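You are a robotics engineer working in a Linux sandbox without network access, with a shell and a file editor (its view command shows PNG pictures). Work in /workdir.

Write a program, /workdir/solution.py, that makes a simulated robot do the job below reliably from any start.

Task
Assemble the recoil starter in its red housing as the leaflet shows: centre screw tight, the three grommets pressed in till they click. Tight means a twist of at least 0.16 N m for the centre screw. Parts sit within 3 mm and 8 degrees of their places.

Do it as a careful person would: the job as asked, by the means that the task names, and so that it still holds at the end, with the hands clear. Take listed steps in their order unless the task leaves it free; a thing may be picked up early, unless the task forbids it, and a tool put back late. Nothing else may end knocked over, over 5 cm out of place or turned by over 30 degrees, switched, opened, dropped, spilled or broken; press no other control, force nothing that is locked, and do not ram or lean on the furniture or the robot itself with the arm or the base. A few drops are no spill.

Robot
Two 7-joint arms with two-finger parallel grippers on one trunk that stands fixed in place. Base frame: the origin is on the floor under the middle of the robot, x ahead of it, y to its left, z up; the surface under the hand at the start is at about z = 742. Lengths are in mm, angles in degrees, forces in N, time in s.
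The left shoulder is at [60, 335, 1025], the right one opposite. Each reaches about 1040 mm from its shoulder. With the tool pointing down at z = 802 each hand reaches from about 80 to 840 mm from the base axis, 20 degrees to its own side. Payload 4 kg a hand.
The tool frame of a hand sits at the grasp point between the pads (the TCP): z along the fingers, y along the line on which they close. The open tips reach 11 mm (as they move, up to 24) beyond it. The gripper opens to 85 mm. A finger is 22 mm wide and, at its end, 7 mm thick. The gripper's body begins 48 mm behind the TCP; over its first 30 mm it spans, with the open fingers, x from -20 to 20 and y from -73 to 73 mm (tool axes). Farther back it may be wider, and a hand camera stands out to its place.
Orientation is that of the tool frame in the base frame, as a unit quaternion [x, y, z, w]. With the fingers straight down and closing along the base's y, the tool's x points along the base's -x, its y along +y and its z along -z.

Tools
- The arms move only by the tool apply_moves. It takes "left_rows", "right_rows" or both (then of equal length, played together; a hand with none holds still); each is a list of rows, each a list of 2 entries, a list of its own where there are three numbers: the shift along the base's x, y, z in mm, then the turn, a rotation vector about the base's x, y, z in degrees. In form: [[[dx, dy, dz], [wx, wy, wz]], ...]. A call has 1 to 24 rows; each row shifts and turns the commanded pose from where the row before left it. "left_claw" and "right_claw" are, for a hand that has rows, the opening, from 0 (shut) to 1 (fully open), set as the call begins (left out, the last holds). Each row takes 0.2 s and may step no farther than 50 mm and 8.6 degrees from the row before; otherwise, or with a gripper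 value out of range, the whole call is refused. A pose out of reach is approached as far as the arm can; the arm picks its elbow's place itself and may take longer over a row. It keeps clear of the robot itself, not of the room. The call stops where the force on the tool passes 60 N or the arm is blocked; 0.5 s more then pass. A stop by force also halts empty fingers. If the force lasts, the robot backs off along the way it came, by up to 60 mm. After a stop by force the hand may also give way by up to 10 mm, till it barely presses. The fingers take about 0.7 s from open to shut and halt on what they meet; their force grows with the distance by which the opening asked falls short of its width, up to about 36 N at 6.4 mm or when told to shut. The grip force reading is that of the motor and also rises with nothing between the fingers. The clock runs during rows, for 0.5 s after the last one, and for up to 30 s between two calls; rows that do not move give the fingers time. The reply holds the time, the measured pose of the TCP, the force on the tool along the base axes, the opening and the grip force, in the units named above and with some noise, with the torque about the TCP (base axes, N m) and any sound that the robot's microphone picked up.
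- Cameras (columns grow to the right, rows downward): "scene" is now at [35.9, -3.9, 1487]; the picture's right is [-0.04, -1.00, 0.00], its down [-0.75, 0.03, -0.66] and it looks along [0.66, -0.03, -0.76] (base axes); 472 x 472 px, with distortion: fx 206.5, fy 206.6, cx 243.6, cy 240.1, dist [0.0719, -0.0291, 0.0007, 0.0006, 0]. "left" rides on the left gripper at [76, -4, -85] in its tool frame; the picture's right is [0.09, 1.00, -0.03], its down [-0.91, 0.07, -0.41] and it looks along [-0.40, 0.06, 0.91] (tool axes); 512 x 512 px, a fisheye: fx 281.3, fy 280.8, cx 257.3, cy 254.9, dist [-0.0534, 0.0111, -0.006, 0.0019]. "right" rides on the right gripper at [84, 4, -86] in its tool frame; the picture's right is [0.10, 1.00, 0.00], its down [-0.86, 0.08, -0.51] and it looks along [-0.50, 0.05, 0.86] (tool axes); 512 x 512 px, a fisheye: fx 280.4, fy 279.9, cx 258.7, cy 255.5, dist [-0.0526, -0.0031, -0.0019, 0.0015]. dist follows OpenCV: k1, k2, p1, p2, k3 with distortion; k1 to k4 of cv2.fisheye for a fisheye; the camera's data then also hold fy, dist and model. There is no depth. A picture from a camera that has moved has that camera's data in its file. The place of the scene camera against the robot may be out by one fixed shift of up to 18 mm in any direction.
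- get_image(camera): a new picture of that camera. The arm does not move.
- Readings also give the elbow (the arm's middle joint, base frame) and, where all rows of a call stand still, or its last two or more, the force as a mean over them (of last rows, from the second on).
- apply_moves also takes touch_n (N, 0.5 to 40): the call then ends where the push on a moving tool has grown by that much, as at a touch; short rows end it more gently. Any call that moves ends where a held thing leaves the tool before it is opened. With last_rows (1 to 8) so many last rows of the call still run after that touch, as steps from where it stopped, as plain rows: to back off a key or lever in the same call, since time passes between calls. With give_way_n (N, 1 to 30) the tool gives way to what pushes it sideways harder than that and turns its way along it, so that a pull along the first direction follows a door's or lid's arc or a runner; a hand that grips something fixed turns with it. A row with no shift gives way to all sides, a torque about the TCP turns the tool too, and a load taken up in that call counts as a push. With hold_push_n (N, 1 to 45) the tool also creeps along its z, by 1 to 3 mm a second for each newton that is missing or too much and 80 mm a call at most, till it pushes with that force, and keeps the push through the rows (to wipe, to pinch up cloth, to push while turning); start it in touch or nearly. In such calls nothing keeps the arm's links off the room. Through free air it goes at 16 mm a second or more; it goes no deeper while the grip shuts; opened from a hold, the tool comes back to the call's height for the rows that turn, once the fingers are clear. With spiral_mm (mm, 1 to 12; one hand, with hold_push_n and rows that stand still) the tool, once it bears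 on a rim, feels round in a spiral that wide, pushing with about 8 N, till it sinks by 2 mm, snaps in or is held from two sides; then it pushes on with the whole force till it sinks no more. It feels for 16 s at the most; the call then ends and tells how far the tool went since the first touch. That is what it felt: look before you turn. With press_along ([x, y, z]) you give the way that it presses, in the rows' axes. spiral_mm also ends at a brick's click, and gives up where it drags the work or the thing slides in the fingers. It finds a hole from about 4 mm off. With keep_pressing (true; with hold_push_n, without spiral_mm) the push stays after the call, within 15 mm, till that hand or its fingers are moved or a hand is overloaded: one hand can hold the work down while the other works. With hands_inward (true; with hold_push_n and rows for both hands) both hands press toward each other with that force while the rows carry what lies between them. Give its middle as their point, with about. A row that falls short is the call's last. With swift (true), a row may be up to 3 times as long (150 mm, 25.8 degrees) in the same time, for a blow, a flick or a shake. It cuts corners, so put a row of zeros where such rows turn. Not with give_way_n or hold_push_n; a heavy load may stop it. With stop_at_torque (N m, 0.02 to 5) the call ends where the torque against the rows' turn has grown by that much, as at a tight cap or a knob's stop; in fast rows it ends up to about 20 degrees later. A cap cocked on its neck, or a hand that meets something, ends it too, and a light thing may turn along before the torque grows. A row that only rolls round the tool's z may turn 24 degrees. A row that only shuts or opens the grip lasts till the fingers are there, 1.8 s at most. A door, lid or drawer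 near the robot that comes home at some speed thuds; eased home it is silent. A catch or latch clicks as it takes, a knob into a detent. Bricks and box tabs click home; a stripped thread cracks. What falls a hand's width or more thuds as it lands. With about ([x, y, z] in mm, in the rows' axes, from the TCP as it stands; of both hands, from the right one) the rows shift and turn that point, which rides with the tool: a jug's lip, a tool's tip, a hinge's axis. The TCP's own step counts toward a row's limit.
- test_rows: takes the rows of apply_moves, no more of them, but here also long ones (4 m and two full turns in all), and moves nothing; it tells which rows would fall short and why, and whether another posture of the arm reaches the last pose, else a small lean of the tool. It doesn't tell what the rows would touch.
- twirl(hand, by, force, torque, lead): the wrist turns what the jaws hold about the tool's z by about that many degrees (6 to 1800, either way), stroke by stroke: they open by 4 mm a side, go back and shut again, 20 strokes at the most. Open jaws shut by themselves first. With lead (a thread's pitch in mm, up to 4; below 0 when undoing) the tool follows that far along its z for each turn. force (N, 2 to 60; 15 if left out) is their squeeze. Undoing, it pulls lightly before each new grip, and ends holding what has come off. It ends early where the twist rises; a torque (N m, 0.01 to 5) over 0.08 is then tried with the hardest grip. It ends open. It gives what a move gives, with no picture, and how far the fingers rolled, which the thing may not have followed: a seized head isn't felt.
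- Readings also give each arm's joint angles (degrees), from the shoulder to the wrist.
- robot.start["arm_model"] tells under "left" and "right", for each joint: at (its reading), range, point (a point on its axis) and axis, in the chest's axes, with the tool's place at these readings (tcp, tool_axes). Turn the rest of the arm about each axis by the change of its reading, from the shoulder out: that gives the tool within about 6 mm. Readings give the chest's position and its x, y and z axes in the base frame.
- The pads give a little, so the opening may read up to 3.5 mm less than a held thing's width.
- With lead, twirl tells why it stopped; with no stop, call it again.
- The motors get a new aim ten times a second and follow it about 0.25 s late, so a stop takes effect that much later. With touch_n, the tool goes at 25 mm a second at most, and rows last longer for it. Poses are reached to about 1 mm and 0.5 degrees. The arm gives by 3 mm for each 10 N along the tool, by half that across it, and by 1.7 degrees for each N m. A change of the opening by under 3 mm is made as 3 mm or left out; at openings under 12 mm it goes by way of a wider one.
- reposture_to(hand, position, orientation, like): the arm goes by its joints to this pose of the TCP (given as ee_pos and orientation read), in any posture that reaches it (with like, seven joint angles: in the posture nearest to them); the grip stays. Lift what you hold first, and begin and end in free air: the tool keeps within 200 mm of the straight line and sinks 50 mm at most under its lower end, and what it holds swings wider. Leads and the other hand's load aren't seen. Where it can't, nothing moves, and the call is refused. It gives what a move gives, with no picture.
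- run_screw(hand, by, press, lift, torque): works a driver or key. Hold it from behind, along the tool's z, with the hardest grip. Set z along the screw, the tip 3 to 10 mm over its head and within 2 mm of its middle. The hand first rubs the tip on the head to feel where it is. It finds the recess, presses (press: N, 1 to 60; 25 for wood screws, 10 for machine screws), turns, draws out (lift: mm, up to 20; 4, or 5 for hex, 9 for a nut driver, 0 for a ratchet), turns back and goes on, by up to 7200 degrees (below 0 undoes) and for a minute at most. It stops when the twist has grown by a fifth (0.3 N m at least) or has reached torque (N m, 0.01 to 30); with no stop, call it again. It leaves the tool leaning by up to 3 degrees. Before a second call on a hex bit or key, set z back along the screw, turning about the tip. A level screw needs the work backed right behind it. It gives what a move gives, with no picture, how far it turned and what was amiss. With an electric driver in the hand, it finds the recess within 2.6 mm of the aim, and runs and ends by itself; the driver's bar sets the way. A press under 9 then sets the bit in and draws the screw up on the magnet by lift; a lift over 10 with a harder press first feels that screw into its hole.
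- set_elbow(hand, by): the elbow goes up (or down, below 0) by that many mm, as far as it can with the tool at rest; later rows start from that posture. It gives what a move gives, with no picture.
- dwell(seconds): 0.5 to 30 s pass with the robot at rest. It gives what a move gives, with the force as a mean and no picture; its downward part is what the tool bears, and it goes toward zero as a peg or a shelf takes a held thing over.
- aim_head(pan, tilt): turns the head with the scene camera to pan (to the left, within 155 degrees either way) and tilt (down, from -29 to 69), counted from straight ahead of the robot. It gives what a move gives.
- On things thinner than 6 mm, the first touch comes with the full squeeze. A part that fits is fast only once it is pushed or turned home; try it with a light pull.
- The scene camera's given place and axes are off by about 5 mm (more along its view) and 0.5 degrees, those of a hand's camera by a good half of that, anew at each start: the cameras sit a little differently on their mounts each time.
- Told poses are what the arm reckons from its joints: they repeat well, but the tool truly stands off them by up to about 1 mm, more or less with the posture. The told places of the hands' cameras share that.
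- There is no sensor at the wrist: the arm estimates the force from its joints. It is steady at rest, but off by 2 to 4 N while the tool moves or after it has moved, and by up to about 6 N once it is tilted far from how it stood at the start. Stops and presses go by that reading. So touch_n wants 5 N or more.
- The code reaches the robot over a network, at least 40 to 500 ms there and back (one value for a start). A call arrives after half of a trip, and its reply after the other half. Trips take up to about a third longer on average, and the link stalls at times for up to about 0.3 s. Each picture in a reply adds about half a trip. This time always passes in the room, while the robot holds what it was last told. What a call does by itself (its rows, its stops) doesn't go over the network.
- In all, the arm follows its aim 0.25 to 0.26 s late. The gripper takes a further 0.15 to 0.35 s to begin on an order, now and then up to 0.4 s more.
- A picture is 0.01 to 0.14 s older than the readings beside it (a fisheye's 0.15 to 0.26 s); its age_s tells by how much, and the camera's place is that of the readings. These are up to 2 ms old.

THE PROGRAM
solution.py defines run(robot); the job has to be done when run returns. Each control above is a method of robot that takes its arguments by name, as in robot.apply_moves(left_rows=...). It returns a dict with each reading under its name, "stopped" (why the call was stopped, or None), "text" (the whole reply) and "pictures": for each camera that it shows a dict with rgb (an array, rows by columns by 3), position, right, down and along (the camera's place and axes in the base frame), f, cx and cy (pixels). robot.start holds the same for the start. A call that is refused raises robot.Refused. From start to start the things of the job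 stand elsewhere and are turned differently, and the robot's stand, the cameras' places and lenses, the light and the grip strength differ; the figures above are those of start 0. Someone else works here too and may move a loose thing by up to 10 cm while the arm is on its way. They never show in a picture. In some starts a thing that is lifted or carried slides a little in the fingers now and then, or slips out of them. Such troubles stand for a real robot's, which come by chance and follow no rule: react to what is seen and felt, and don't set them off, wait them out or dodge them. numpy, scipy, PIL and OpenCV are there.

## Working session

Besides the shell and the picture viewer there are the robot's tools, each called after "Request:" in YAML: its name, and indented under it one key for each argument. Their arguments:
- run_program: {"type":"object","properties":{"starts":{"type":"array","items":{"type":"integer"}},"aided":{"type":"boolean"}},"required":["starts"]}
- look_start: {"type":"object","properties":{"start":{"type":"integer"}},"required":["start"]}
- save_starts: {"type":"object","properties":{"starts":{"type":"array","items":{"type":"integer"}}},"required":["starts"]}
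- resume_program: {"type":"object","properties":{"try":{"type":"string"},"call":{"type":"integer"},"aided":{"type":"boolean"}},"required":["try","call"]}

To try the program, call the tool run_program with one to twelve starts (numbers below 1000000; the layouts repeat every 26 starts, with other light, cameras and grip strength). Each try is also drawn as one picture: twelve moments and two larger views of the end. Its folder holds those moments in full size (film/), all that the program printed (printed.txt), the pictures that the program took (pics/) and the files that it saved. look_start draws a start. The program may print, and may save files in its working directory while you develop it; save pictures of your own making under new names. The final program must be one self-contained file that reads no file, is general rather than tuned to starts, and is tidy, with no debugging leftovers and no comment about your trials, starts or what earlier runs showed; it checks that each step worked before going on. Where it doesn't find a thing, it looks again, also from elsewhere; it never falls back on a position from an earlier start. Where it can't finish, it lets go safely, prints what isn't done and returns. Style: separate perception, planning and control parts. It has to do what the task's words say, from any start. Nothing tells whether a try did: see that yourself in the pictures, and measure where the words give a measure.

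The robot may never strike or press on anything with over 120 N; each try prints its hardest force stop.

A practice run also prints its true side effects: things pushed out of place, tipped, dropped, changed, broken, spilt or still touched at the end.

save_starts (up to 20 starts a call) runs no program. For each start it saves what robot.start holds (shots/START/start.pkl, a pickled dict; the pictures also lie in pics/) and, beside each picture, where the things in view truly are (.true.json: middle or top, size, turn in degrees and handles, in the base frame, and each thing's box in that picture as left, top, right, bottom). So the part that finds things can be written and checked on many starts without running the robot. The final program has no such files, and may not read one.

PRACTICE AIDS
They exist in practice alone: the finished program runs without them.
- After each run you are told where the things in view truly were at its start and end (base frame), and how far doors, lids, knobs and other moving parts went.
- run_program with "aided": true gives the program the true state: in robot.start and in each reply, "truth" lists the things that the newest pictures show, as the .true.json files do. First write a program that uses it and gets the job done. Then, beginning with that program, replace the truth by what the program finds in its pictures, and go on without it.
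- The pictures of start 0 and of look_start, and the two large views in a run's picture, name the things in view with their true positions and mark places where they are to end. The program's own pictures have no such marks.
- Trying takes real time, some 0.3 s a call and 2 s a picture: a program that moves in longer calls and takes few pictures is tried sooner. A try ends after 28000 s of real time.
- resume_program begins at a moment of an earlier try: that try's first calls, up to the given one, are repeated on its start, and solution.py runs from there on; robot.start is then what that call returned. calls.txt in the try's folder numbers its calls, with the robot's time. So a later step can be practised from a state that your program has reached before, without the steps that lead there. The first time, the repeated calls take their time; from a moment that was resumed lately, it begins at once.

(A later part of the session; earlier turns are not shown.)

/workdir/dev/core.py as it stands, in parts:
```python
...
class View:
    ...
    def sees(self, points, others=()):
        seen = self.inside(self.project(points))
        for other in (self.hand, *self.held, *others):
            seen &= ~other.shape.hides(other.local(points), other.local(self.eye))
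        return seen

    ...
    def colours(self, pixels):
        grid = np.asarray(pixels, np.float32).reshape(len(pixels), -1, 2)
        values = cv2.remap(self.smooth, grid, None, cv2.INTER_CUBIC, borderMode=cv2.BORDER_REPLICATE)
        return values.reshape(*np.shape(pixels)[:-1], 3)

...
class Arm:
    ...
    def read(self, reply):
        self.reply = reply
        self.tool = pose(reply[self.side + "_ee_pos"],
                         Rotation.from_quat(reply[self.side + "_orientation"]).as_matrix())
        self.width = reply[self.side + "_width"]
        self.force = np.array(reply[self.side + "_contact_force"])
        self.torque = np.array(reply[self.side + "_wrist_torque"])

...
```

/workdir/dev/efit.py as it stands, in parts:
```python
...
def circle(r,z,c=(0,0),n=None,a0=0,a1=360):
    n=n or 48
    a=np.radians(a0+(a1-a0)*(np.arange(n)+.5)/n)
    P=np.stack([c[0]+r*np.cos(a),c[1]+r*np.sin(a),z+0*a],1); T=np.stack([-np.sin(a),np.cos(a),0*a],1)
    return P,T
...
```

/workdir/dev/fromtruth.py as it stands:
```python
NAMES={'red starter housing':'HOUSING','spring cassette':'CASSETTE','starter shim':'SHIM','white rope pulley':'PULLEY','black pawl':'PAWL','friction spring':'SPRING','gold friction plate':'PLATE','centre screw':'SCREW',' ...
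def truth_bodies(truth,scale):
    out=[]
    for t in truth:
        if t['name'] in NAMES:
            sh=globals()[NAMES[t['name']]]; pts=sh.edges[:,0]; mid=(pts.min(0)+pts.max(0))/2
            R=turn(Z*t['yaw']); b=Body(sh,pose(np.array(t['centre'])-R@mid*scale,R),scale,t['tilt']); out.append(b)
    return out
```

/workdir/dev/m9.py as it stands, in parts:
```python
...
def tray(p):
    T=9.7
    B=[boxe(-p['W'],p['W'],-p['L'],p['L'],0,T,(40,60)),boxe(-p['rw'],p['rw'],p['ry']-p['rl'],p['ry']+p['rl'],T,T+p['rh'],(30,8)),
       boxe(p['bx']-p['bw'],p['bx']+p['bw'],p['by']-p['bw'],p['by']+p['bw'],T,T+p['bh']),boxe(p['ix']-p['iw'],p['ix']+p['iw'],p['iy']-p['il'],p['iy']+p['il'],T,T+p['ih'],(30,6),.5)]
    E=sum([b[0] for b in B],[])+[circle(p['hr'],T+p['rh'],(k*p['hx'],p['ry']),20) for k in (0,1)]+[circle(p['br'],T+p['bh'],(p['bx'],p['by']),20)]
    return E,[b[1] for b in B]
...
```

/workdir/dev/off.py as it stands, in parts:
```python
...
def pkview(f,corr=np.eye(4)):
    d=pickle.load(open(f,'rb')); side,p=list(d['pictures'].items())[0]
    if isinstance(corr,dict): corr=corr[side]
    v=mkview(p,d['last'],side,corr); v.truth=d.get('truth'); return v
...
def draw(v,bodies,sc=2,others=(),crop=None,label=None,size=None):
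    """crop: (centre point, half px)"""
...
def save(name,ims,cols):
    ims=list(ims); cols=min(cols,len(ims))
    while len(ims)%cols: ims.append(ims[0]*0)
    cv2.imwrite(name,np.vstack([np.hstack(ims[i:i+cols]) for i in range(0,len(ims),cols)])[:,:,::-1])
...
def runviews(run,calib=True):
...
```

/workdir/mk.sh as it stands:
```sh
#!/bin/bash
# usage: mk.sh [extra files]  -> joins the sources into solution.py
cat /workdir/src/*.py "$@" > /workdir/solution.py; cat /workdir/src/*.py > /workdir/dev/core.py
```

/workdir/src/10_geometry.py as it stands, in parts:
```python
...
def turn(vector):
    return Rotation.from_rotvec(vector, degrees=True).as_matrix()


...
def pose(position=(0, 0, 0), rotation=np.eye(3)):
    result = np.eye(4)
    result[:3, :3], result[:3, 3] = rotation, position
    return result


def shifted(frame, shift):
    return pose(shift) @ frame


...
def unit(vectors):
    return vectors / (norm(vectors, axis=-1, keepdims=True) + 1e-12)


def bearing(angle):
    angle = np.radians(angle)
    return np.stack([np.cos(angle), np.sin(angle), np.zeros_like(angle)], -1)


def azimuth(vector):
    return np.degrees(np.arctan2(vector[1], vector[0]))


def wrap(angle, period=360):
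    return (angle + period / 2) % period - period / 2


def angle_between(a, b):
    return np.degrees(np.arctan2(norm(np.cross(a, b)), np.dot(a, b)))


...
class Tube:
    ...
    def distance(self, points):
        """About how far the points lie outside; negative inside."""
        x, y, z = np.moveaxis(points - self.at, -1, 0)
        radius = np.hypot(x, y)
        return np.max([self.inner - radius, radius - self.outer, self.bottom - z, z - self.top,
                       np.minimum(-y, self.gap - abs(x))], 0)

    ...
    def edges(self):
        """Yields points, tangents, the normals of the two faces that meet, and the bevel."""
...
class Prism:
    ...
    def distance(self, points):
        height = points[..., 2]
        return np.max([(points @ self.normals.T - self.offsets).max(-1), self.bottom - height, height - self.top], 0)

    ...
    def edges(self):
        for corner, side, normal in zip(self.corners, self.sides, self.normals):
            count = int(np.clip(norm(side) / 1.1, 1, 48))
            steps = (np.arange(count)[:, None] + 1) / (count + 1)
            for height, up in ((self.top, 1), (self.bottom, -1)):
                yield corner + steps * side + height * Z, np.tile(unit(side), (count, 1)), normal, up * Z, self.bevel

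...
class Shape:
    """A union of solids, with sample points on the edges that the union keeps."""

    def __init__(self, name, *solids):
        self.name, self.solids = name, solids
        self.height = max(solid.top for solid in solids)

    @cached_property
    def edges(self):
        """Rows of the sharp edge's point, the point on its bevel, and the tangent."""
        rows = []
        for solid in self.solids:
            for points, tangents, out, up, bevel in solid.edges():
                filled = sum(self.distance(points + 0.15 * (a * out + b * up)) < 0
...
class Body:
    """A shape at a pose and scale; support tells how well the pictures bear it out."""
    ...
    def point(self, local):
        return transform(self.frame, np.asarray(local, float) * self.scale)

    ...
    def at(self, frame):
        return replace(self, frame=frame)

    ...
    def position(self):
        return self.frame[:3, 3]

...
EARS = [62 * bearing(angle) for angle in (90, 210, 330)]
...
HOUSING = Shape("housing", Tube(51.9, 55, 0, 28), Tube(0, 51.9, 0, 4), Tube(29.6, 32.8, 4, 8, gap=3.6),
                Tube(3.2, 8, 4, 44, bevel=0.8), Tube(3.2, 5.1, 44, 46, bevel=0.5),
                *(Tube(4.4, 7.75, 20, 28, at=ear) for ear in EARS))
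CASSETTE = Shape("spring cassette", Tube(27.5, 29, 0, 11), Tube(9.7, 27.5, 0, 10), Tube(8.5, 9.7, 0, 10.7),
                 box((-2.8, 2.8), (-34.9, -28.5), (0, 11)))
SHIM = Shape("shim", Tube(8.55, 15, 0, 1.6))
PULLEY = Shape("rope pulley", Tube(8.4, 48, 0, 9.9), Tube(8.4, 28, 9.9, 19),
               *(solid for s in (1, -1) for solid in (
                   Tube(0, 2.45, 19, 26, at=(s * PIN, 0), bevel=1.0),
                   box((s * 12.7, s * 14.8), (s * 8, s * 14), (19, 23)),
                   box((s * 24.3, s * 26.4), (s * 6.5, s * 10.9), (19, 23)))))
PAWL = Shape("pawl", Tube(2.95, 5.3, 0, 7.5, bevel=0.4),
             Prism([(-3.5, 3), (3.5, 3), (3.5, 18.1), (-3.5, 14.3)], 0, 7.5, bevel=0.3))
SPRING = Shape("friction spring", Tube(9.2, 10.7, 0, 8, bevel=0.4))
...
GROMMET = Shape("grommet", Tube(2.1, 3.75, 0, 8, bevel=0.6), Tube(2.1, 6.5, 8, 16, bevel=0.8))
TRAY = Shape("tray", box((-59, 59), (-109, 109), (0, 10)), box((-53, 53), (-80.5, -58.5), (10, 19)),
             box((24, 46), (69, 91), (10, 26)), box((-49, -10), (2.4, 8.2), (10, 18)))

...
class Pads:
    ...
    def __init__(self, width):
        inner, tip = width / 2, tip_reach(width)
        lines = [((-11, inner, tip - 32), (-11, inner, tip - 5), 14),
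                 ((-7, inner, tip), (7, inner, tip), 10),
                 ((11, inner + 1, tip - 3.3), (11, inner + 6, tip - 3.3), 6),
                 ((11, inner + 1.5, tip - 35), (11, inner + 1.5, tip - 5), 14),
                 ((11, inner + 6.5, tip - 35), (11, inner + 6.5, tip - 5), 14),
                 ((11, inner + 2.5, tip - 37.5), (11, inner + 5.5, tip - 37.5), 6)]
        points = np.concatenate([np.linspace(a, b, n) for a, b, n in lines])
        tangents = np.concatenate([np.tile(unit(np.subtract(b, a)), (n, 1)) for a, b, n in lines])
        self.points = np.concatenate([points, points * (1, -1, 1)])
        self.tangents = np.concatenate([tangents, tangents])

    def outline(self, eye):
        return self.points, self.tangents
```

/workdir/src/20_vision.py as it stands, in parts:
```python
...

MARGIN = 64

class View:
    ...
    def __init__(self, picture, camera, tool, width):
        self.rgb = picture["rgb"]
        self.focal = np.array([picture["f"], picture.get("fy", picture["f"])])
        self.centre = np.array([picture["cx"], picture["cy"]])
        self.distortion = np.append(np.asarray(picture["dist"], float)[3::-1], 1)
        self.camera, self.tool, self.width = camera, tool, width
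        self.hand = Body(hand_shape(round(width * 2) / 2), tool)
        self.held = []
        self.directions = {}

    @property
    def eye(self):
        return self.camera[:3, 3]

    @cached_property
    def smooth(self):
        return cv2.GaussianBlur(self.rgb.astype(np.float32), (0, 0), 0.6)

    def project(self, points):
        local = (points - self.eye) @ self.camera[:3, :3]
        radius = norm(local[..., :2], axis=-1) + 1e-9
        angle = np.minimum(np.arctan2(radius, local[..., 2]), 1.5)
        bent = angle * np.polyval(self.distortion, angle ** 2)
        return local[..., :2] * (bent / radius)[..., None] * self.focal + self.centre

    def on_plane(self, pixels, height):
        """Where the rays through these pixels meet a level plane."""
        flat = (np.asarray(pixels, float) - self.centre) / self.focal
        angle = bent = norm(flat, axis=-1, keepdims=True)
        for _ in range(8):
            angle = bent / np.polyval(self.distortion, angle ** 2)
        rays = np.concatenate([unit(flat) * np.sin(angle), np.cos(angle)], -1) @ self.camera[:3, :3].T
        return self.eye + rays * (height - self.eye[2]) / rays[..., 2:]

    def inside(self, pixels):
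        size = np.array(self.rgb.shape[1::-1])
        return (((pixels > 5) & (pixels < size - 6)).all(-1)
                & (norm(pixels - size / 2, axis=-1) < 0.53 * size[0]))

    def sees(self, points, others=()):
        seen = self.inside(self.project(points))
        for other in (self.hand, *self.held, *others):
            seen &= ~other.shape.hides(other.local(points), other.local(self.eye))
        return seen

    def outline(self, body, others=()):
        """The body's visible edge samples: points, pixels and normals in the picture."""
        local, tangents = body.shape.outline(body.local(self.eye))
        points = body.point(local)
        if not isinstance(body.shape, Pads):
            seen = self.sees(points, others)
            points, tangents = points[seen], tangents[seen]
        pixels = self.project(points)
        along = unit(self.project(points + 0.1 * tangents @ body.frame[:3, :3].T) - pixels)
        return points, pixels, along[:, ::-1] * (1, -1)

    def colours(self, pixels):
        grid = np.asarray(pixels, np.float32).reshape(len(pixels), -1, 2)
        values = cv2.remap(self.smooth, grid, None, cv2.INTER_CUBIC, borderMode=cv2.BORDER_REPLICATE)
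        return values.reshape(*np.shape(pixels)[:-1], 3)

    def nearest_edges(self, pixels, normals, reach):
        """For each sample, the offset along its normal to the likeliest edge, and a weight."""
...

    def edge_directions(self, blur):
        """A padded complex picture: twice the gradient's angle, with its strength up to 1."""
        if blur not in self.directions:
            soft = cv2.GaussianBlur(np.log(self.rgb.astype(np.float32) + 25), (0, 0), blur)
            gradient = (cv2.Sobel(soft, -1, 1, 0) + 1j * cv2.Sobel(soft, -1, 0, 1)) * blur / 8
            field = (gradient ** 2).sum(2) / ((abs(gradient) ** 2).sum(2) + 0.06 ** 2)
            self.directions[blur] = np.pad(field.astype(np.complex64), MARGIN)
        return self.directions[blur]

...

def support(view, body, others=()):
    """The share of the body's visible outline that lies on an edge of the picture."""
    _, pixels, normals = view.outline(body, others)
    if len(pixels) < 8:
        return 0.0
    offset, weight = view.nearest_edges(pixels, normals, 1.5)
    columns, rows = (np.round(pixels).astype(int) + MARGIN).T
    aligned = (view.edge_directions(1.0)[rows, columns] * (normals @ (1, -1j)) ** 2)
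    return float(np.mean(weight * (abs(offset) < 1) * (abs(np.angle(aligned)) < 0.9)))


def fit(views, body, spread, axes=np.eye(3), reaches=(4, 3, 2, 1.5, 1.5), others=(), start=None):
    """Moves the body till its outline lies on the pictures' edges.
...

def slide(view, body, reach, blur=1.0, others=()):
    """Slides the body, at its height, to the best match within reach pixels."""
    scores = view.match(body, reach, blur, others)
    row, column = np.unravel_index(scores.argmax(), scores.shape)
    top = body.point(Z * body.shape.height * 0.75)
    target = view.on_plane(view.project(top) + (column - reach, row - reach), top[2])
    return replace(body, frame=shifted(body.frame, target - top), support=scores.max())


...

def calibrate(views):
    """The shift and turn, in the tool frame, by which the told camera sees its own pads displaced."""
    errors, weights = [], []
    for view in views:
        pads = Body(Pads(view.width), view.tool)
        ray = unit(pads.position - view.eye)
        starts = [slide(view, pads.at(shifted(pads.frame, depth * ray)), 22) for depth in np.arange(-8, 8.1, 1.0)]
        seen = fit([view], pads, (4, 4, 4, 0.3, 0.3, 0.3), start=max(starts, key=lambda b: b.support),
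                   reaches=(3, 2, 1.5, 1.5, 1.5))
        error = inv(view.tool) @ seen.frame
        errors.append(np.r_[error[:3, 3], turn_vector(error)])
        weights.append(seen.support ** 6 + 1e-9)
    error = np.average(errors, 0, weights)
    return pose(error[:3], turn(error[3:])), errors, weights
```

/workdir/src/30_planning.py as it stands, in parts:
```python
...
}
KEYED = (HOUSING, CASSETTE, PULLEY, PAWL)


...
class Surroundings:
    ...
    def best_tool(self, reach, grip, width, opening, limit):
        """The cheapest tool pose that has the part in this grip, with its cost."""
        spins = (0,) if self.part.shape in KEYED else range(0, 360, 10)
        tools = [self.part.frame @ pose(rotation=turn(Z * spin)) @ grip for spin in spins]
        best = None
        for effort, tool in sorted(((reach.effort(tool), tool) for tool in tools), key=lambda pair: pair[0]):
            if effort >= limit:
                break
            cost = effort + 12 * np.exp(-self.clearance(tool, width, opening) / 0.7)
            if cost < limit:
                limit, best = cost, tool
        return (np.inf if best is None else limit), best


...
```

View /tmp/a.png

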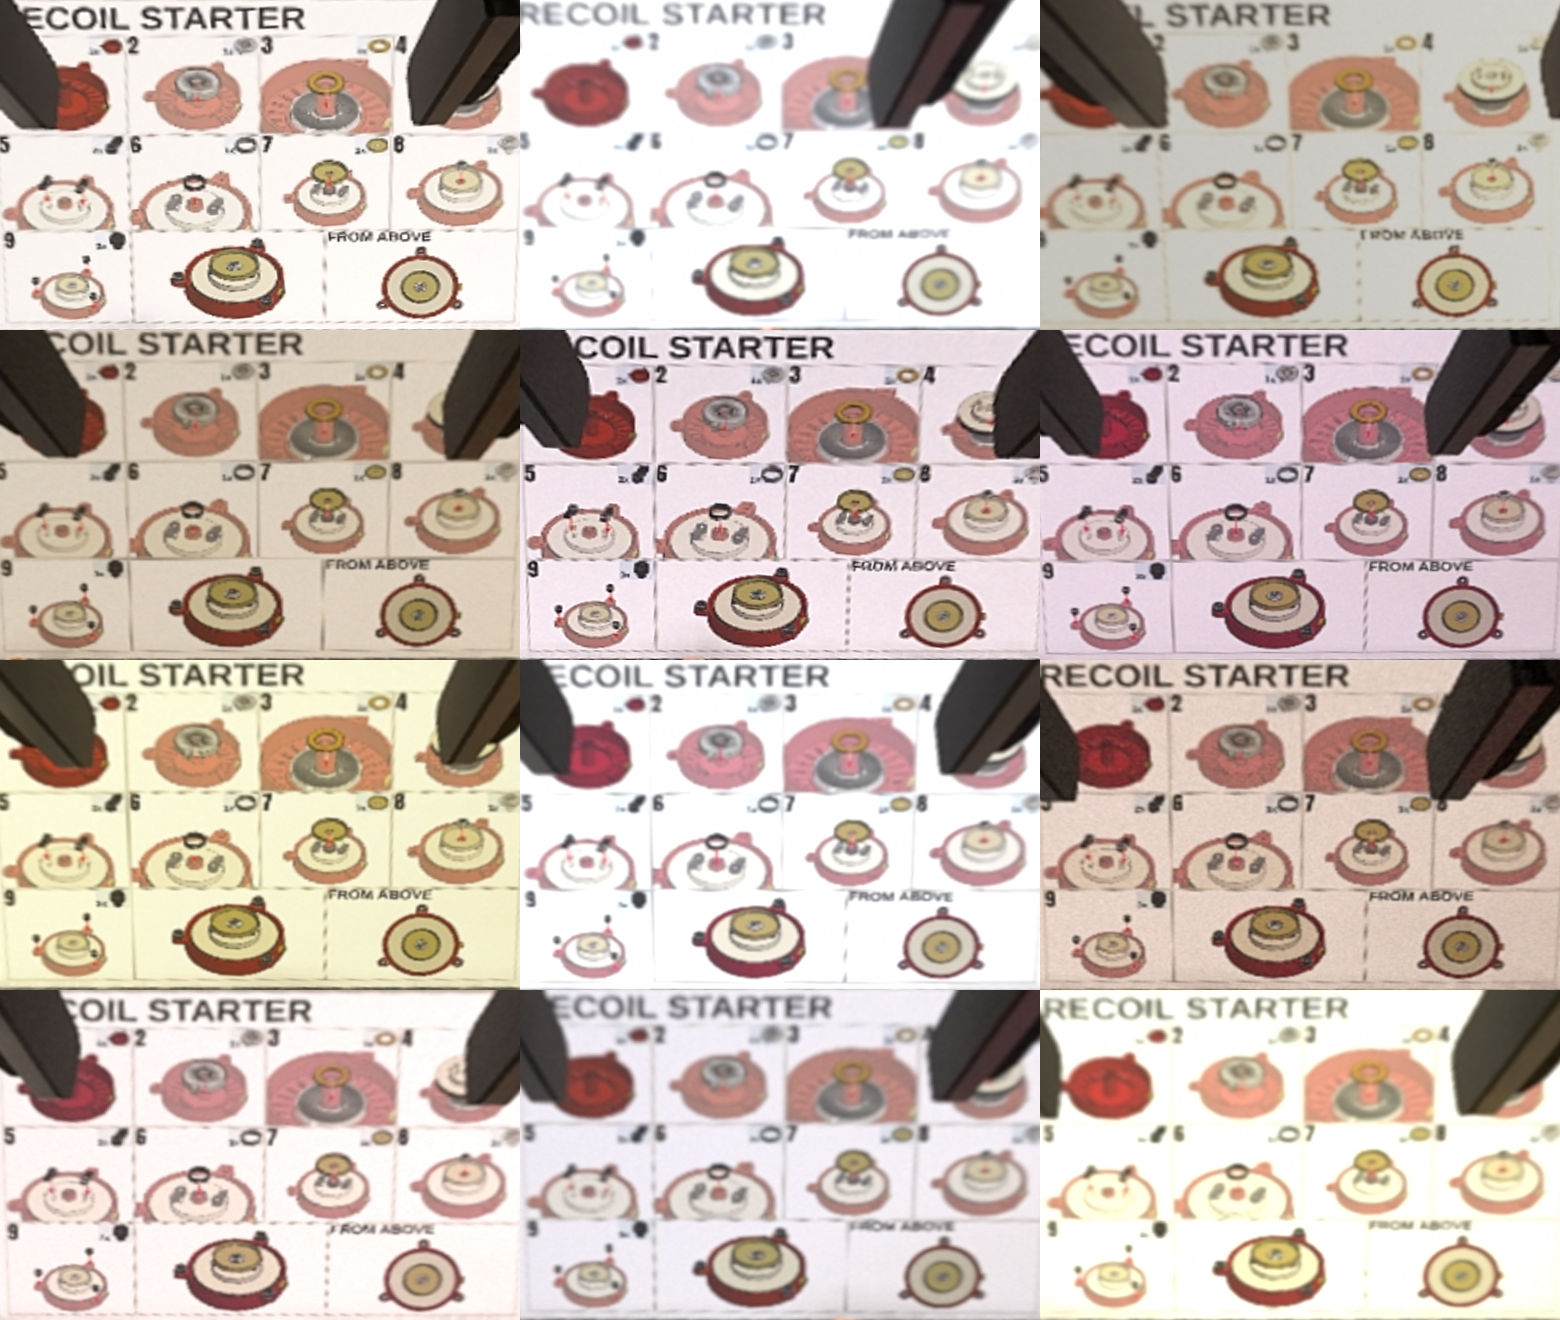

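View /tmp/b.png

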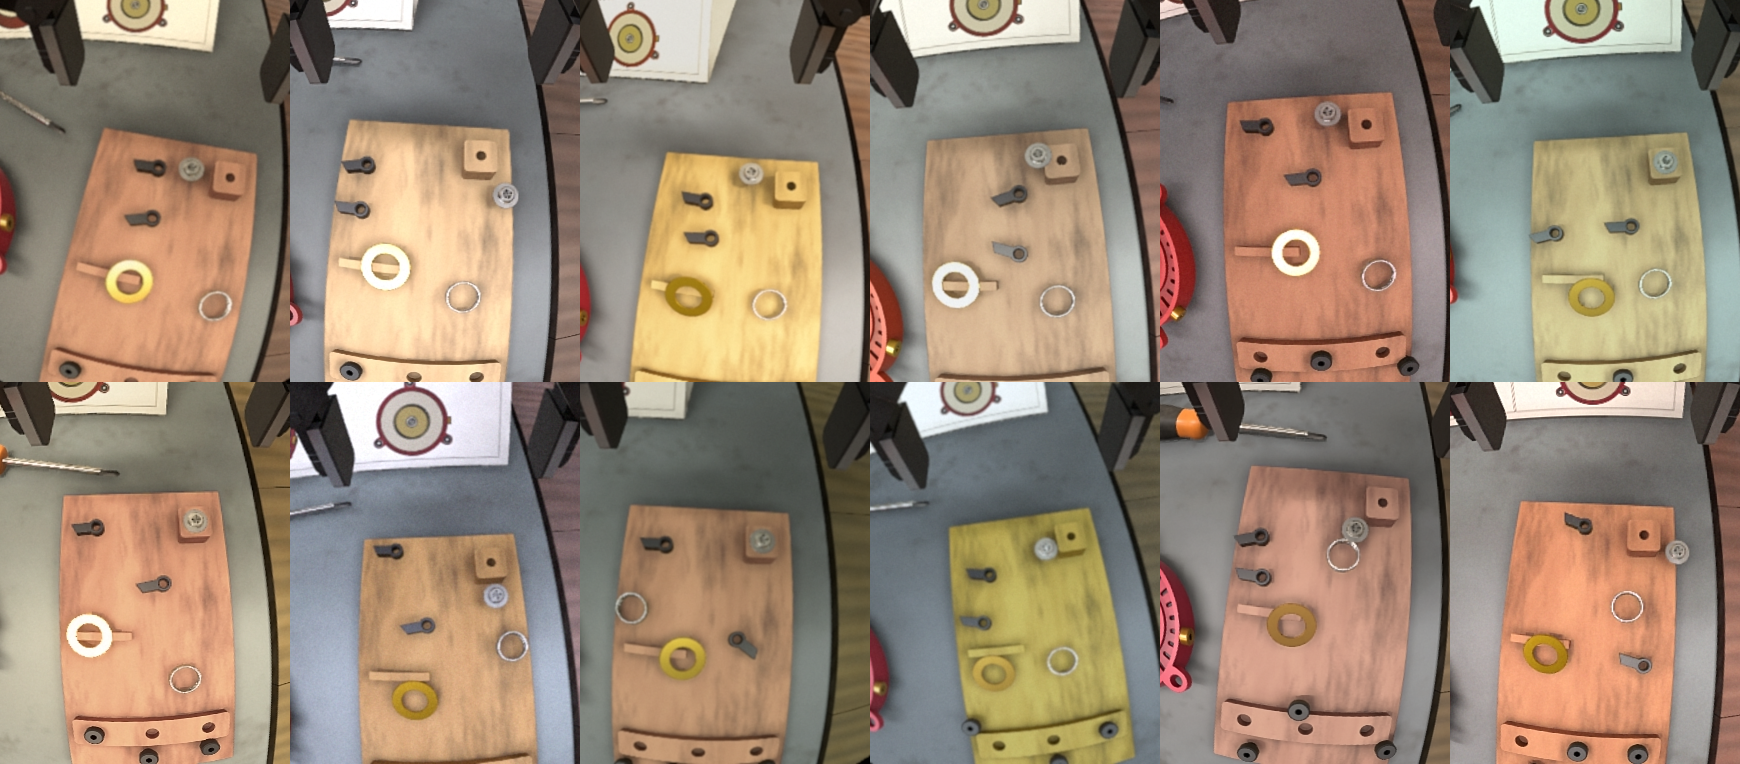

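```bash
cd /workdir && python - <<'E'
p='src/20_vision.py'; s=open(p).read()
a=s.index('    def edge_directions(self, blur):'); b=s.index('def support(')
s=s[:a]+'''    @cached_property
    def edge_directions(self):
        """A padded complex picture: twice the gradient's angle, with its strength up to 1."""
        soft = cv2.GaussianBlur(np.log(self.rgb.astype(np.float32) + 25), (0, 0), 1.0)
        gradient = (cv2.Sobel(soft, -1, 1, 0) + 1j * cv2.Sobel(soft, -1, 0, 1)) / 8
        field = (gradient ** 2).sum(2) / ((abs(gradient) ** 2).sum(2) + 0.05 ** 2)
        return np.pad(field.astype(np.complex64), MARGIN)

    def match(self, body, reach, others=()):
        """How well the body's outline matches for each shift of up to reach pixels."""
        _, pixels, normals = self.outline(body, others)
        if len(pixels) < 12:
            return np.zeros((2 * reach + 1,) * 2)
        keep = np.linspace(0, len(pixels) - 1, min(len(pixels), 200 if reach > 4 else 2000)).astype(int)
        columns, rows = (np.round(pixels[keep]).astype(int) + MARGIN - reach).T
        windows = sliding_window_view(self.edge_directions, (2 * reach + 1,) * 2)[rows, columns]
        weights = ((normals[keep] @ (1, -1j)) ** 2).astype(np.complex64)
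        shown = min(1, len(pixels) / (0.3 * len(body.shape.edges)))
        return np.tensordot(weights, windows, 1).real / len(keep) * shown


class Overhead(View):
    """A view redrawn as a plain camera would see it that looks straight down from the same eye."""

    def __init__(self, view, focal):
        self.camera, self.hand, self.held = pose(view.eye, turn(180 * X)), view.hand, view.held
        half = int(1.4 * focal)
        self.focal, self.centre = np.full(2, focal), np.full(2, half)
        pixels = np.stack(np.meshgrid(*[np.arange(2 * half)] * 2), -1)
        soft = cv2.GaussianBlur(view.rgb, (0, 0), 0.35 * view.focal[0] / focal)
        self.rgb = cv2.remap(soft, view.project(self.on_plane(pixels, 0)).astype(np.float32), None, cv2.INTER_LINEAR)

    def project(self, points):
        local = (points - self.eye) @ self.camera[:3, :3]
        return local[..., :2] / np.maximum(local[..., 2:], 1) * self.focal + self.centre

    def rays(self, flat):
        return np.concatenate([flat, np.ones_like(flat[..., :1])], -1)


'''+s[b:]
a=s.index('    def on_plane('); b=s.index('    def inside(')
s=s[:a]+'''    def rays(self, flat):
        angle = bent = norm(flat, axis=-1, keepdims=True)
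        for _ in range(8):
            angle = bent / np.polyval(self.distortion, angle ** 2)
        return np.concatenate([unit(flat) * np.sin(angle), np.cos(angle)], -1)

    def on_plane(self, pixels, height):
        """Where the rays through these pixels meet a level plane."""
        rays = self.rays((pixels - self.centre) / self.focal) @ self.camera[:3, :3].T
        return self.eye + rays * (height - self.eye[2]) / rays[..., 2:]

'''+s[b:]
s=s.replace("        self.directions = {}\n","").replace("view.edge_directions(1.0)[","view.edge_directions[").replace("MARGIN = 64","MARGIN = 32")
a=s.index('def slide('); b=s.index('def calibrate(')
s=s[:a]+'''def slide(view, body, reach, others=()):
    """Slides the body, at its height, to the best match within reach pixels."""
    scores = view.match(body, reach, others)
    row, column = np.unravel_index(scores.argmax(), scores.shape)
    middle = body.middle
    target = view.on_plane(view.project(middle) + (column - reach, row - reach), middle[2])
    return replace(body, frame=shifted(body.frame, target - middle), support=scores.max())


def distinct(bodies, distance, count):
    """The best supported bodies that lie apart from each other."""
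    kept = []
    for body in sorted(bodies, key=lambda b: -b.support):
        if len(kept) < count and all(norm((body.middle - other.middle)[:2]) > distance for other in kept):
            kept.append(body)
    return kept


def search(view, guesses, centre, radius, grain, others=()):
    """Slides each guess over the disc round the centre, in steps of grain mm, and lists its best places."""
    reach, found = 24, []
    overhead = Overhead(view, (view.eye[2] - guesses[0].middle[2]) / grain)
    count = int(np.ceil(radius / (reach * grain)))
    steps = (np.arange(count) - (count - 1) / 2) * 2 * reach * grain
    for x, y in product(steps, steps):
        spot = centre + (x, y, 0)
        if overhead.inside(overhead.project(spot)):
            for guess in guesses:
                placed = guess.at(shifted(guess.frame, (spot - guess.middle) * (1, 1, 0)))
                found.append(slide(overhead, placed, reach, others))
    return [body for body in found if norm((body.middle - centre)[:2]) < radius]


'''+s[b:]
open(p,'w').write(s)
p='src/10_geometry.py'; s=open(p).read()
s=s.replace("        self.points = np.concatenate([points, points * (1, -1, 1)])","        self.edges = np.concatenate([points, points * (1, -1, 1)])").replace("return self.points, self.tangents","return self.edges, self.tangents")
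open(p,'w').write(s)
E
./mk.sh; cd dev; cat > v5.py <<'E'
from off import *
ims=[];tr=[];out={}
for s in [0,2,3,4,5,6,7,8,9,10,11,12]:
    V,log=runviews(f'009_start{s}'); vs=list(V.values()); vs=vs[:3]+vs[5:]
    T={(t['name'],tuple(t['centre'])):t for v in vs for t in v.truth}.values()
    h=[t for t in T if 'starter housing' in t['name']][0]; sc=h['size'][0]/122.9
    B=truth_bodies(T,sc); H=[b for b in B if b.shape is HOUSING][0]
    t=time.time()
    g=[Body(HOUSING,pose(Z*742,turn(Z*y)),k) for y in range(0,120,15) for k in (.92,.98,1.04)]
    c=[b for v in (vs[2],vs[3]) for b in search(v,g,np.array([600,40,742.]),250,2.5)]
    c=distinct(c,30,3); t1=time.time()
    near=lambda b:sorted(vs[:6],key=lambda v:norm(v.eye-b.middle))[:4]
    f=[fit(near(b),b,(10,10,10,0,0,10,5),reaches=(8,6,5,4,3,2,2,1.5)) for b in c]; b=f[0]
    print(s,[round(x.support,2) for x in c],[round(x.support,2) for x in f],b.position-H.position,round(wrap(b.yaw-H.yaw,120),1),round(b.scale/sc,3),round(t1-t,1),round(time.time()-t1,1))
    t=time.time()
    g=[Body(TRAY,pose(Z*b.position[2],turn(Z*y)),b.scale) for y in range(0,360,5)]
    c=distinct(search(vs[3],g,b.position,280,4),20,3); t1=time.time()
    f=[fit(vs[3:],x,(10,10,2,0,0,5,3),reaches=(8,6,5,4,3,2,2,1.5)) for x in c]; tray=max(f,key=lambda x:x.support)
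    print('   tray',[round(x.support,2) for x in c],[round(x.support,2) for x in f],tray.position,round(tray.position[2]-H.position[2],1),round(tray.yaw),round(tray.scale/sc,3),round(t1-t,1), [(t['name'][-5:],t['tilt']) for t in T if t['tilt'] and t['name'] in NAMES])
    tr.append(draw(vs[-2],[tray],crop=(tray.middle,160),size=480)[:,100:380])
    out[s]=(b,tray)
save('/tmp/b.png',tr,6)
E
python v5.py | sed 's/np.float[0-9]*//g'
```

```text
0 [(0.43), (0.32), (0.26)] [(0.72), (0.24), (0.26)] [-1.2  -0.25  0.68] -0.5 0.995 4.6 0.7
   tray [(0.51), (0.43), (0.4)] [(0.11), (0.11), (0.8)] [ 623.41 -145.67  741.5 ] -0.1 -96 1.003 1.4 [(' shim', 21), ('ommet', 7)]
2 [(0.35), (0.31), (0.24)] [(0.72), (0.08), (0.12)] [-0.42 -0.7  -0.04] 0.5 0.998 4.4 0.7Traceback (most recent call last):
  File "/workdir/dev/v5.py", line 19, in <module>
    print('   tray',[round(x.support,2) for x in c],[round(x.support,2) for x in f],tray.position,round(tray.position[2]-H.position[2],1),round(tray.yaw),round(tray.scale/sc,3),round(t1-t,1), [(t['name'][-5:],t['tilt']) for t in T if t['tilt'] and t['name'] in NAMES])
                                                                                                                                                                                                                                          ~^^^^^^^^
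KeyError: 'tilt'
```

View /tmp/b.png

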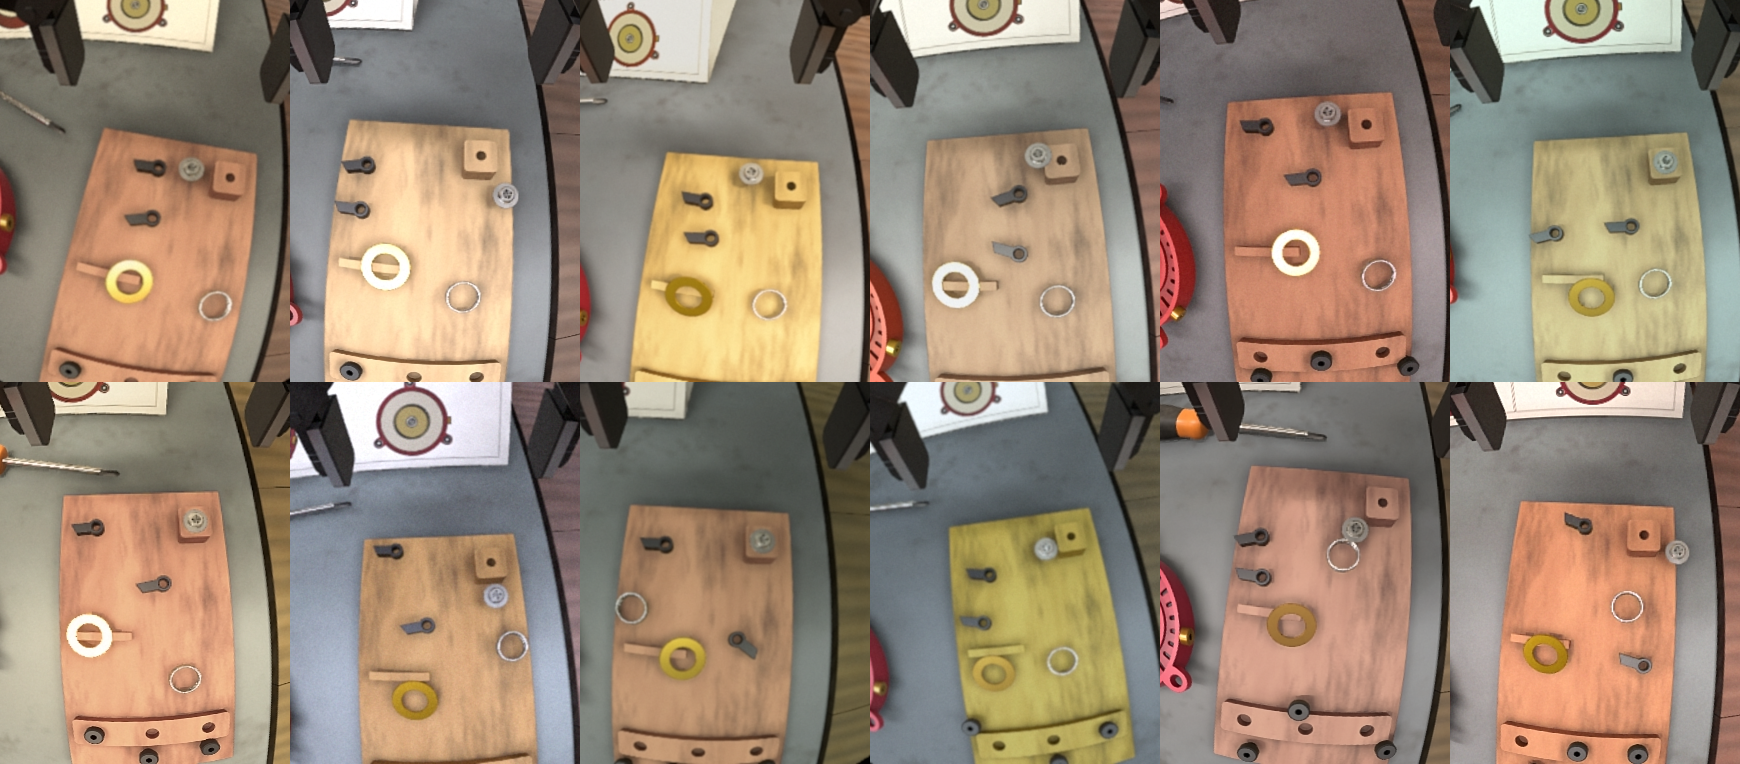

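```bash
cd /workdir && python - <<'E'
p='src/20_vision.py'; s=open(p).read()
s=s.replace("shown = min(1, len(pixels) / (0.3 * len(body.shape.edges)))","shown = np.sqrt(len(pixels) / len(body.shape.outline(body.local(self.eye))[0]))")
s=s.replace("all(norm((body.middle - other.middle)[:2]) > distance for other in kept)","all(body.apart(other) > distance for other in kept)")
open(p,'w').write(s)
p='src/10_geometry.py'; s=open(p).read()
s=s.replace("        self.edges = np.concatenate([points, points * (1, -1, 1)])","        self.points = np.concatenate([points, points * (1, -1, 1)])").replace("return self.edges, self.tangents","return self.points, self.tangents")
s=s.replace('''    def __init__(self, name, *solids):
        self.name, self.solids = name, solids
''','''    def __init__(self, name, *solids, period=0):
        self.name, self.solids, self.period = name, solids, period
''').replace('''    """A union of solids, with sample points on the edges that the union keeps."""
''','''    """A union of solids, with sample points on the edges that the union keeps.

    period is the turn about its axis after which it looks the same; 0 if it is round.
    """
''')
s=s.replace('''    @property
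    def position(self):''','''    def apart(self, other):
        """About how far this body's points lie from those of the other."""
        spin = wrap(azimuth((inv(other.frame) @ self.frame)[:3, 0]), self.shape.period) if self.shape.period else 0
        angle = np.hypot(spin, angle_between(self.axis, other.axis))
        return np.hypot(norm(self.middle - other.middle), np.radians(angle) * self.shape.radius / 2)

    @property
    def position(self):''')
s=s.replace("for ear in EARS))","for ear in EARS), period=360)").replace("(-34.9, -28.5), (0, 11)))","(-34.9, -28.5), (0, 11)), period=360)").replace("(19, 23)))))","(19, 23)))), period=180)").replace("0, 7.5, bevel=0.3))","0, 7.5, bevel=0.3), period=360)").replace("(2.4, 8.2), (10, 18)))","(2.4, 8.2), (10, 18)), period=360)")
open(p,'w').write(s)
p='src/30_planning.py'; s=open(p).read()
s=s.replace("KEYED = (HOUSING, CASSETTE, PULLEY, PAWL)\n","").replace("if self.part.shape in KEYED","if self.part.shape.period")
open(p,'w').write(s)
E
./mk.sh; cd dev; sed -i "s/if t\['tilt'\] and/if t.get('tilt') and/; s/c=distinct(search(vs\[3\],g,b.position,280,4),20,3)/c=distinct([x for v in (vs[3],vs[5]) for x in search(v,g,b.position,280,4)],20,3)/" v5.py
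python v5.py | sed 's/np.float[0-9]*//g'
```

```text
0 [(0.43), (0.36), (0.29)] [(0.72), (0.56), (0.24)] [-1.2  -0.25  0.68] -0.5 0.995 7.2 0.9
   tray [(0.42), (0.38), (0.32)] [(0.8), (0.17), (0.11)] [ 623.41 -145.67  741.5 ] -0.1 -96 1.003 3.8 [(' shim', 21), ('ommet', 7)]
2 [(0.35), (0.33), (0.31)] [(0.72), (0.55), (0.08)] [-0.42 -0.7  -0.04] 0.5 0.998 8.2 1.0
   tray [(0.37), (0.35), (0.35)] [(0.79), (0.15), (0.12)] [ 590.72 -159.67  737.34] -0.4 -94 1.004 4.0 []
3 [(0.38), (0.36), (0.32)] [(0.56), (0.5), (0.16)] [-0.23 -0.69 -0.15] -4.3 0.992 8.1 0.9
   tray [(0.43), (0.36), (0.34)] [(0.73), (0.19), (0.36)] [ 683.93 -107.92  748.88] 0.4 -96 0.997 3.5 [(' shim', 29), ('ommet', 7)]
4 [(0.41), (0.4), (0.39)] [(0.56), (0.12), (0.13)] [-0.14  0.28 -0.9 ] -14.5 1.002 8.2 0.9
   tray [(0.33), (0.31), (0.3)] [(0.19), (0.13), (0.11)] [ 559.23 -144.95  732.35] -10.1 -88 0.993 3.8 [('screw', 5), ('ommet', 4)]
5 [(0.5), (0.39), (0.29)] [(0.77), (0.61), (0.13)] [-0.99 -0.6  -0.24] 0.1 0.999 8.0 0.9
   tray [(0.32), (0.3), (0.3)] [(0.14), (0.15), (0.34)] [595.96 -66.7  743.  ] 0.0 94 1.004 3.9 [(' shim', 20), ('ommet', 4), ('ommet', 1)]
6 [(0.48), (0.4), (0.26)] [(0.71), (0.54), (0.13)] [-0.48  0.18 -0.67] -0.4 0.999 8.0 0.9
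   tray [(0.38), (0.34), (0.31)] [(0.79), (0.19), (0.06)] [ 589.89 -109.35  733.11] -1.0 -90 1.005 4.0 [(' shim', 18)]
7 [(0.48), (0.41), (0.24)] [(0.65), (0.49), (0.1)] [-0.21 -1.62 -0.56] 0.0 0.994 7.9 1.0
   tray [(0.36), (0.33), (0.29)] [(0.78), (0.14), (0.19)] [619.81 -90.32 731.32] -0.8 -88 0.998 4.0 [('ommet', 7)]
8 [(0.47), (0.38), (0.34)] [(0.69), (0.52), (0.17)] [-0.56 -0.83  1.5 ] 0.4 0.993 8.5 0.8
   tray [(0.47), (0.39), (0.34)] [(0.78), (0.21), (0.13)] [ 590.83 -143.29  730.34] -0.4 -91 1.003 4.0 [(' shim', 16)]
9 [(0.52), (0.4), (0.32)] [(0.69), (0.53), (0.17)] [-0.46 -0.9  -0.36] -0.5 0.997 8.1 0.9
   tray [(0.34), (0.34), (0.34)] [(0.14), (0.28), (0.76)] [ 622.75 -100.15  748.47] 0.2 -88 1.001 4.1 [(' shim', 21), ('ommet', 4)]
10 [(0.4), (0.37), (0.3)] [(0.66), (0.49), (0.13)] [-1.58 -0.09  0.24] -0.5 0.992 8.0 0.9
   tray [(0.51), (0.37), (0.33)] [(0.76), (0.18), (0.1)] [ 600.94 -101.84  736.18] -0.7 -88 1.001 4.0 [(' shim', 16)]
11 [(0.43), (0.38), (0.26)] [(0.75), (0.56), (0.11)] [-0.78 -0.56  0.26] -0.4 0.995 8.4 1.0
   tray [(0.35), (0.34), (0.34)] [(0.17), (0.12), (0.75)] [ 620.23 -138.04  743.3 ] 0.7 -91 0.998 4.1 [(' shim', 24)]
12 [(0.43), (0.36), (0.31)] [(0.68), (0.52), (0.26)] [0.09 0.07 0.45] 0.0 0.999 8.1 0.8
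   tray [(0.44), (0.36), (0.33)] [(0.78), (0.22), (0.15)] [ 576.81 -158.89  737.62] 0.3 -94 1.003 4.1 [(' shim', 23)]
```

```bash
cd /workdir && python - <<'E'
p='src/10_geometry.py'; s=open(p).read()
s=s.replace('''    @cached_property
    def radius(self):''','''    @cached_property
    def filling(self):
        """Sample points inside the shape."""
        corners = self.edges[:, 0]
        points = np.random.default_rng(0).uniform(corners.min(0), corners.max(0), (2000, 3))
        return points[self.distance(points) < -0.5][:80]

    @cached_property
    def radius(self):''')
open(p,'w').write(s)
E
./mk.sh; cd dev; cat > v6.py <<'E'
from off import *
D={}
for s in [0,2,3,4,5,6,7,8,9,10,11,12]:
    V,log=runviews(f'009_start{s}'); vs=list(V.values()); vs=vs[:3]+vs[5:]
    T={(t['name'],tuple(t['centre'])):t for v in vs for t in v.truth}.values()
    h=[t for t in T if 'starter housing' in t['name']][0]; sc=h['size'][0]/122.9
    B=truth_bodies(T,sc); H=[b for b in B if b.shape is HOUSING][0]
    c=np.mean([b.position for b in B if b.shape in(PAWL,SPRING,SHIM,GROMMET)],0)
    sets=[(b.shape.name,b.point(b.shape.filling)) for b in B]+[('bench',H.position+90*bearing(np.arange(0,200,3.))),('tray',c+np.random.uniform(-35,35,(80,3))*[1,1,0])]
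    for v in vs:
        for n,P in sets:
            k=v.sees(P)
            if k.mean()>.8 and norm((P.mean(0)-v.eye)[:2])<200:
                l=np.log(v.colours(v.project(P[k])).clip(0)+15); D.setdefault(n,[]).append(np.median(np.c_[l[:,0]-l[:,1],l[:,0]-l[:,2],l[:,1]-l[:,2],np.exp(l.max(1))-15],0))
for n,d in D.items():
    q=np.percentile(d,[0,10,50,90,100],axis=0).T; print(f'{n:16s} RG',q[0],'RB',q[1],'GB',q[2],'V',q[3].round())
E
python v6.py
```

```text
spring cassette  RG [-0.04  0.02  0.07  0.1   0.11] RB [-0.03  0.01  0.14  0.22  0.26] GB [-0.04 -0.03  0.05  0.14  0.18] V [ 57.  70.  92. 119. 178.]
friction plate   RG [-0.    0.    0.03  0.14  0.17] RB [-0.01  0.    0.25  0.52  0.58] GB [-0.02  0.    0.2   0.35  0.51] V [154. 168. 230. 255. 255.]
housing          RG [0.47 0.64 0.89 1.07 1.12] RB [0.44 0.61 0.89 1.22 1.47] GB [-0.24 -0.17  0.    0.32  0.4 ] V [122. 138. 172. 198. 230.]
rope pulley      RG [-0.01 -0.    0.02  0.08  0.09] RB [-0.01  0.    0.05  0.18  0.19] GB [-0.06 -0.    0.02  0.1   0.12] V [229. 235. 251. 255. 255.]
bench            RG [-0.12 -0.05  0.02  0.04  0.06] RB [-0.13 -0.1   0.02  0.13  0.14] GB [-0.09 -0.07  0.01  0.1   0.14] V [107. 120. 148. 172. 179.]
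grommet          RG [-0.07 -0.03  0.07  0.13  0.25] RB [-0.1  -0.04  0.1   0.24  0.43] GB [-0.09 -0.02  0.05  0.12  0.26] V [ 48.  63.  94. 123. 147.]
shim             RG [-0.05 -0.    0.19  0.28  0.32] RB [-0.02  0.05  0.87  1.41  1.57] GB [0.01 0.05 0.7  1.15 1.34] V [125. 151. 187. 250. 255.]
pawl             RG [-0.07 -0.02  0.08  0.16  0.2 ] RB [-0.08  0.    0.12  0.28  0.36] GB [-0.09 -0.01  0.05  0.13  0.21] V [ 38.  50.  73. 121. 157.]
tray             RG [0.05 0.08 0.23 0.37 0.38] RB [0.33 0.35 0.52 0.64 0.71] GB [0.13 0.17 0.25 0.5  0.56] V [145. 172. 200. 238. 254.]
friction spring  RG [-0.01  0.03  0.11  0.2   0.23] RB [0.08 0.14 0.2  0.34 0.42] GB [0.02 0.05 0.11 0.19 0.23] V [ 99. 132. 171. 206. 229.]
centre screw     RG [-0.08 -0.02  0.04  0.11  0.12] RB [-0.07 -0.01  0.12  0.22  0.31] GB [-0.07  0.    0.07  0.15  0.18] V [114. 130. 153. 188. 231.]
```

```bash
cd /workdir/dev; cat >> off.py <<'E'
def plane(v,body,origin,u,w,half,res):
    g=np.arange(-half,half+1e-6,res); A,Bb=np.meshgrid(g,-g)
    P=body.point(np.array(origin)+A[...,None]*np.array(u)+Bb[...,None]*np.array(w))
    im=cv2.remap(v.rgb,v.project(P).astype(np.float32),None,cv2.INTER_CUBIC)
    for a in np.arange(-(half//5)*5,half+.1,5):
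        for b in np.arange(-(half//5)*5,half+.1,5): cv2.circle(im,(int(round((a+half)/res)),int(round((b+half)/res))),1+(a==0==b),(0,255,255),-1)
    return im
E
cat > v7.py <<'E'
from off import *
R='/workdir/runs/006_start53/'
E,_,_=calibrate([pkview(R+f'housing{i}.pkl') for i in range(3)])
vs=[pkview(R+f'housing{i}.pkl',inv(E)) for i in range(13)]
H=[b for b in truth_bodies(vs[0].truth,.966) if b.shape is HOUSING][0]
ims=[]
for i,v in enumerate(vs):
    if v.side!='left': continue
    h=fit([v],H,(3,3,3,1,1,3)); e=h.local(v.eye); print(i,e,round(h.support,2))
    if e[0]>20: ims+=[plane(v,h,(58,0,20),X,Y,15,.1)]
v=pkview('/workdir/runs/005_start53/housing_side30.pkl',inv(E)); h=fit([v],H,(3,3,3,1,1,3),reaches=(6,5,4,3,2,2)); print(h.local(v.eye),h.support)
ims+=[plane(v,h,(x,0,20),Y,Z,15,.1) for x in (59,61)]
save('/tmp/a.png',ims[-5:],5)
E
python v7.py
```

```text
0 [ 17.77 -28.81 159.37] 0.81
1 [ 34.88  -0.32 158.09] 0.8
2 [ 19.55  28.62 157.98] 0.78
3 [-14.7   31.01 157.85] 0.79
4 [-33.84   2.31 159.4 ] 0.77
5 [ 19.62  29.89 159.09] 0.78
6 [ 17.24 -28.12 159.25] 0.82
7 [ 35.6  -71.22 158.83] 0.77
8 [ -1.52  15.52 159.13] 0.83
9 [ 16.42 -30.14 235.75] 0.81
10 [ 61.17 -39.95 126.4 ] 0.78
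11 [ 76.39 -51.84  92.94] 0.75
12 [ 31.34 -19.87 187.08] 0.79
[ 75.94 -45.6   90.78] 0.7664971351623535
```

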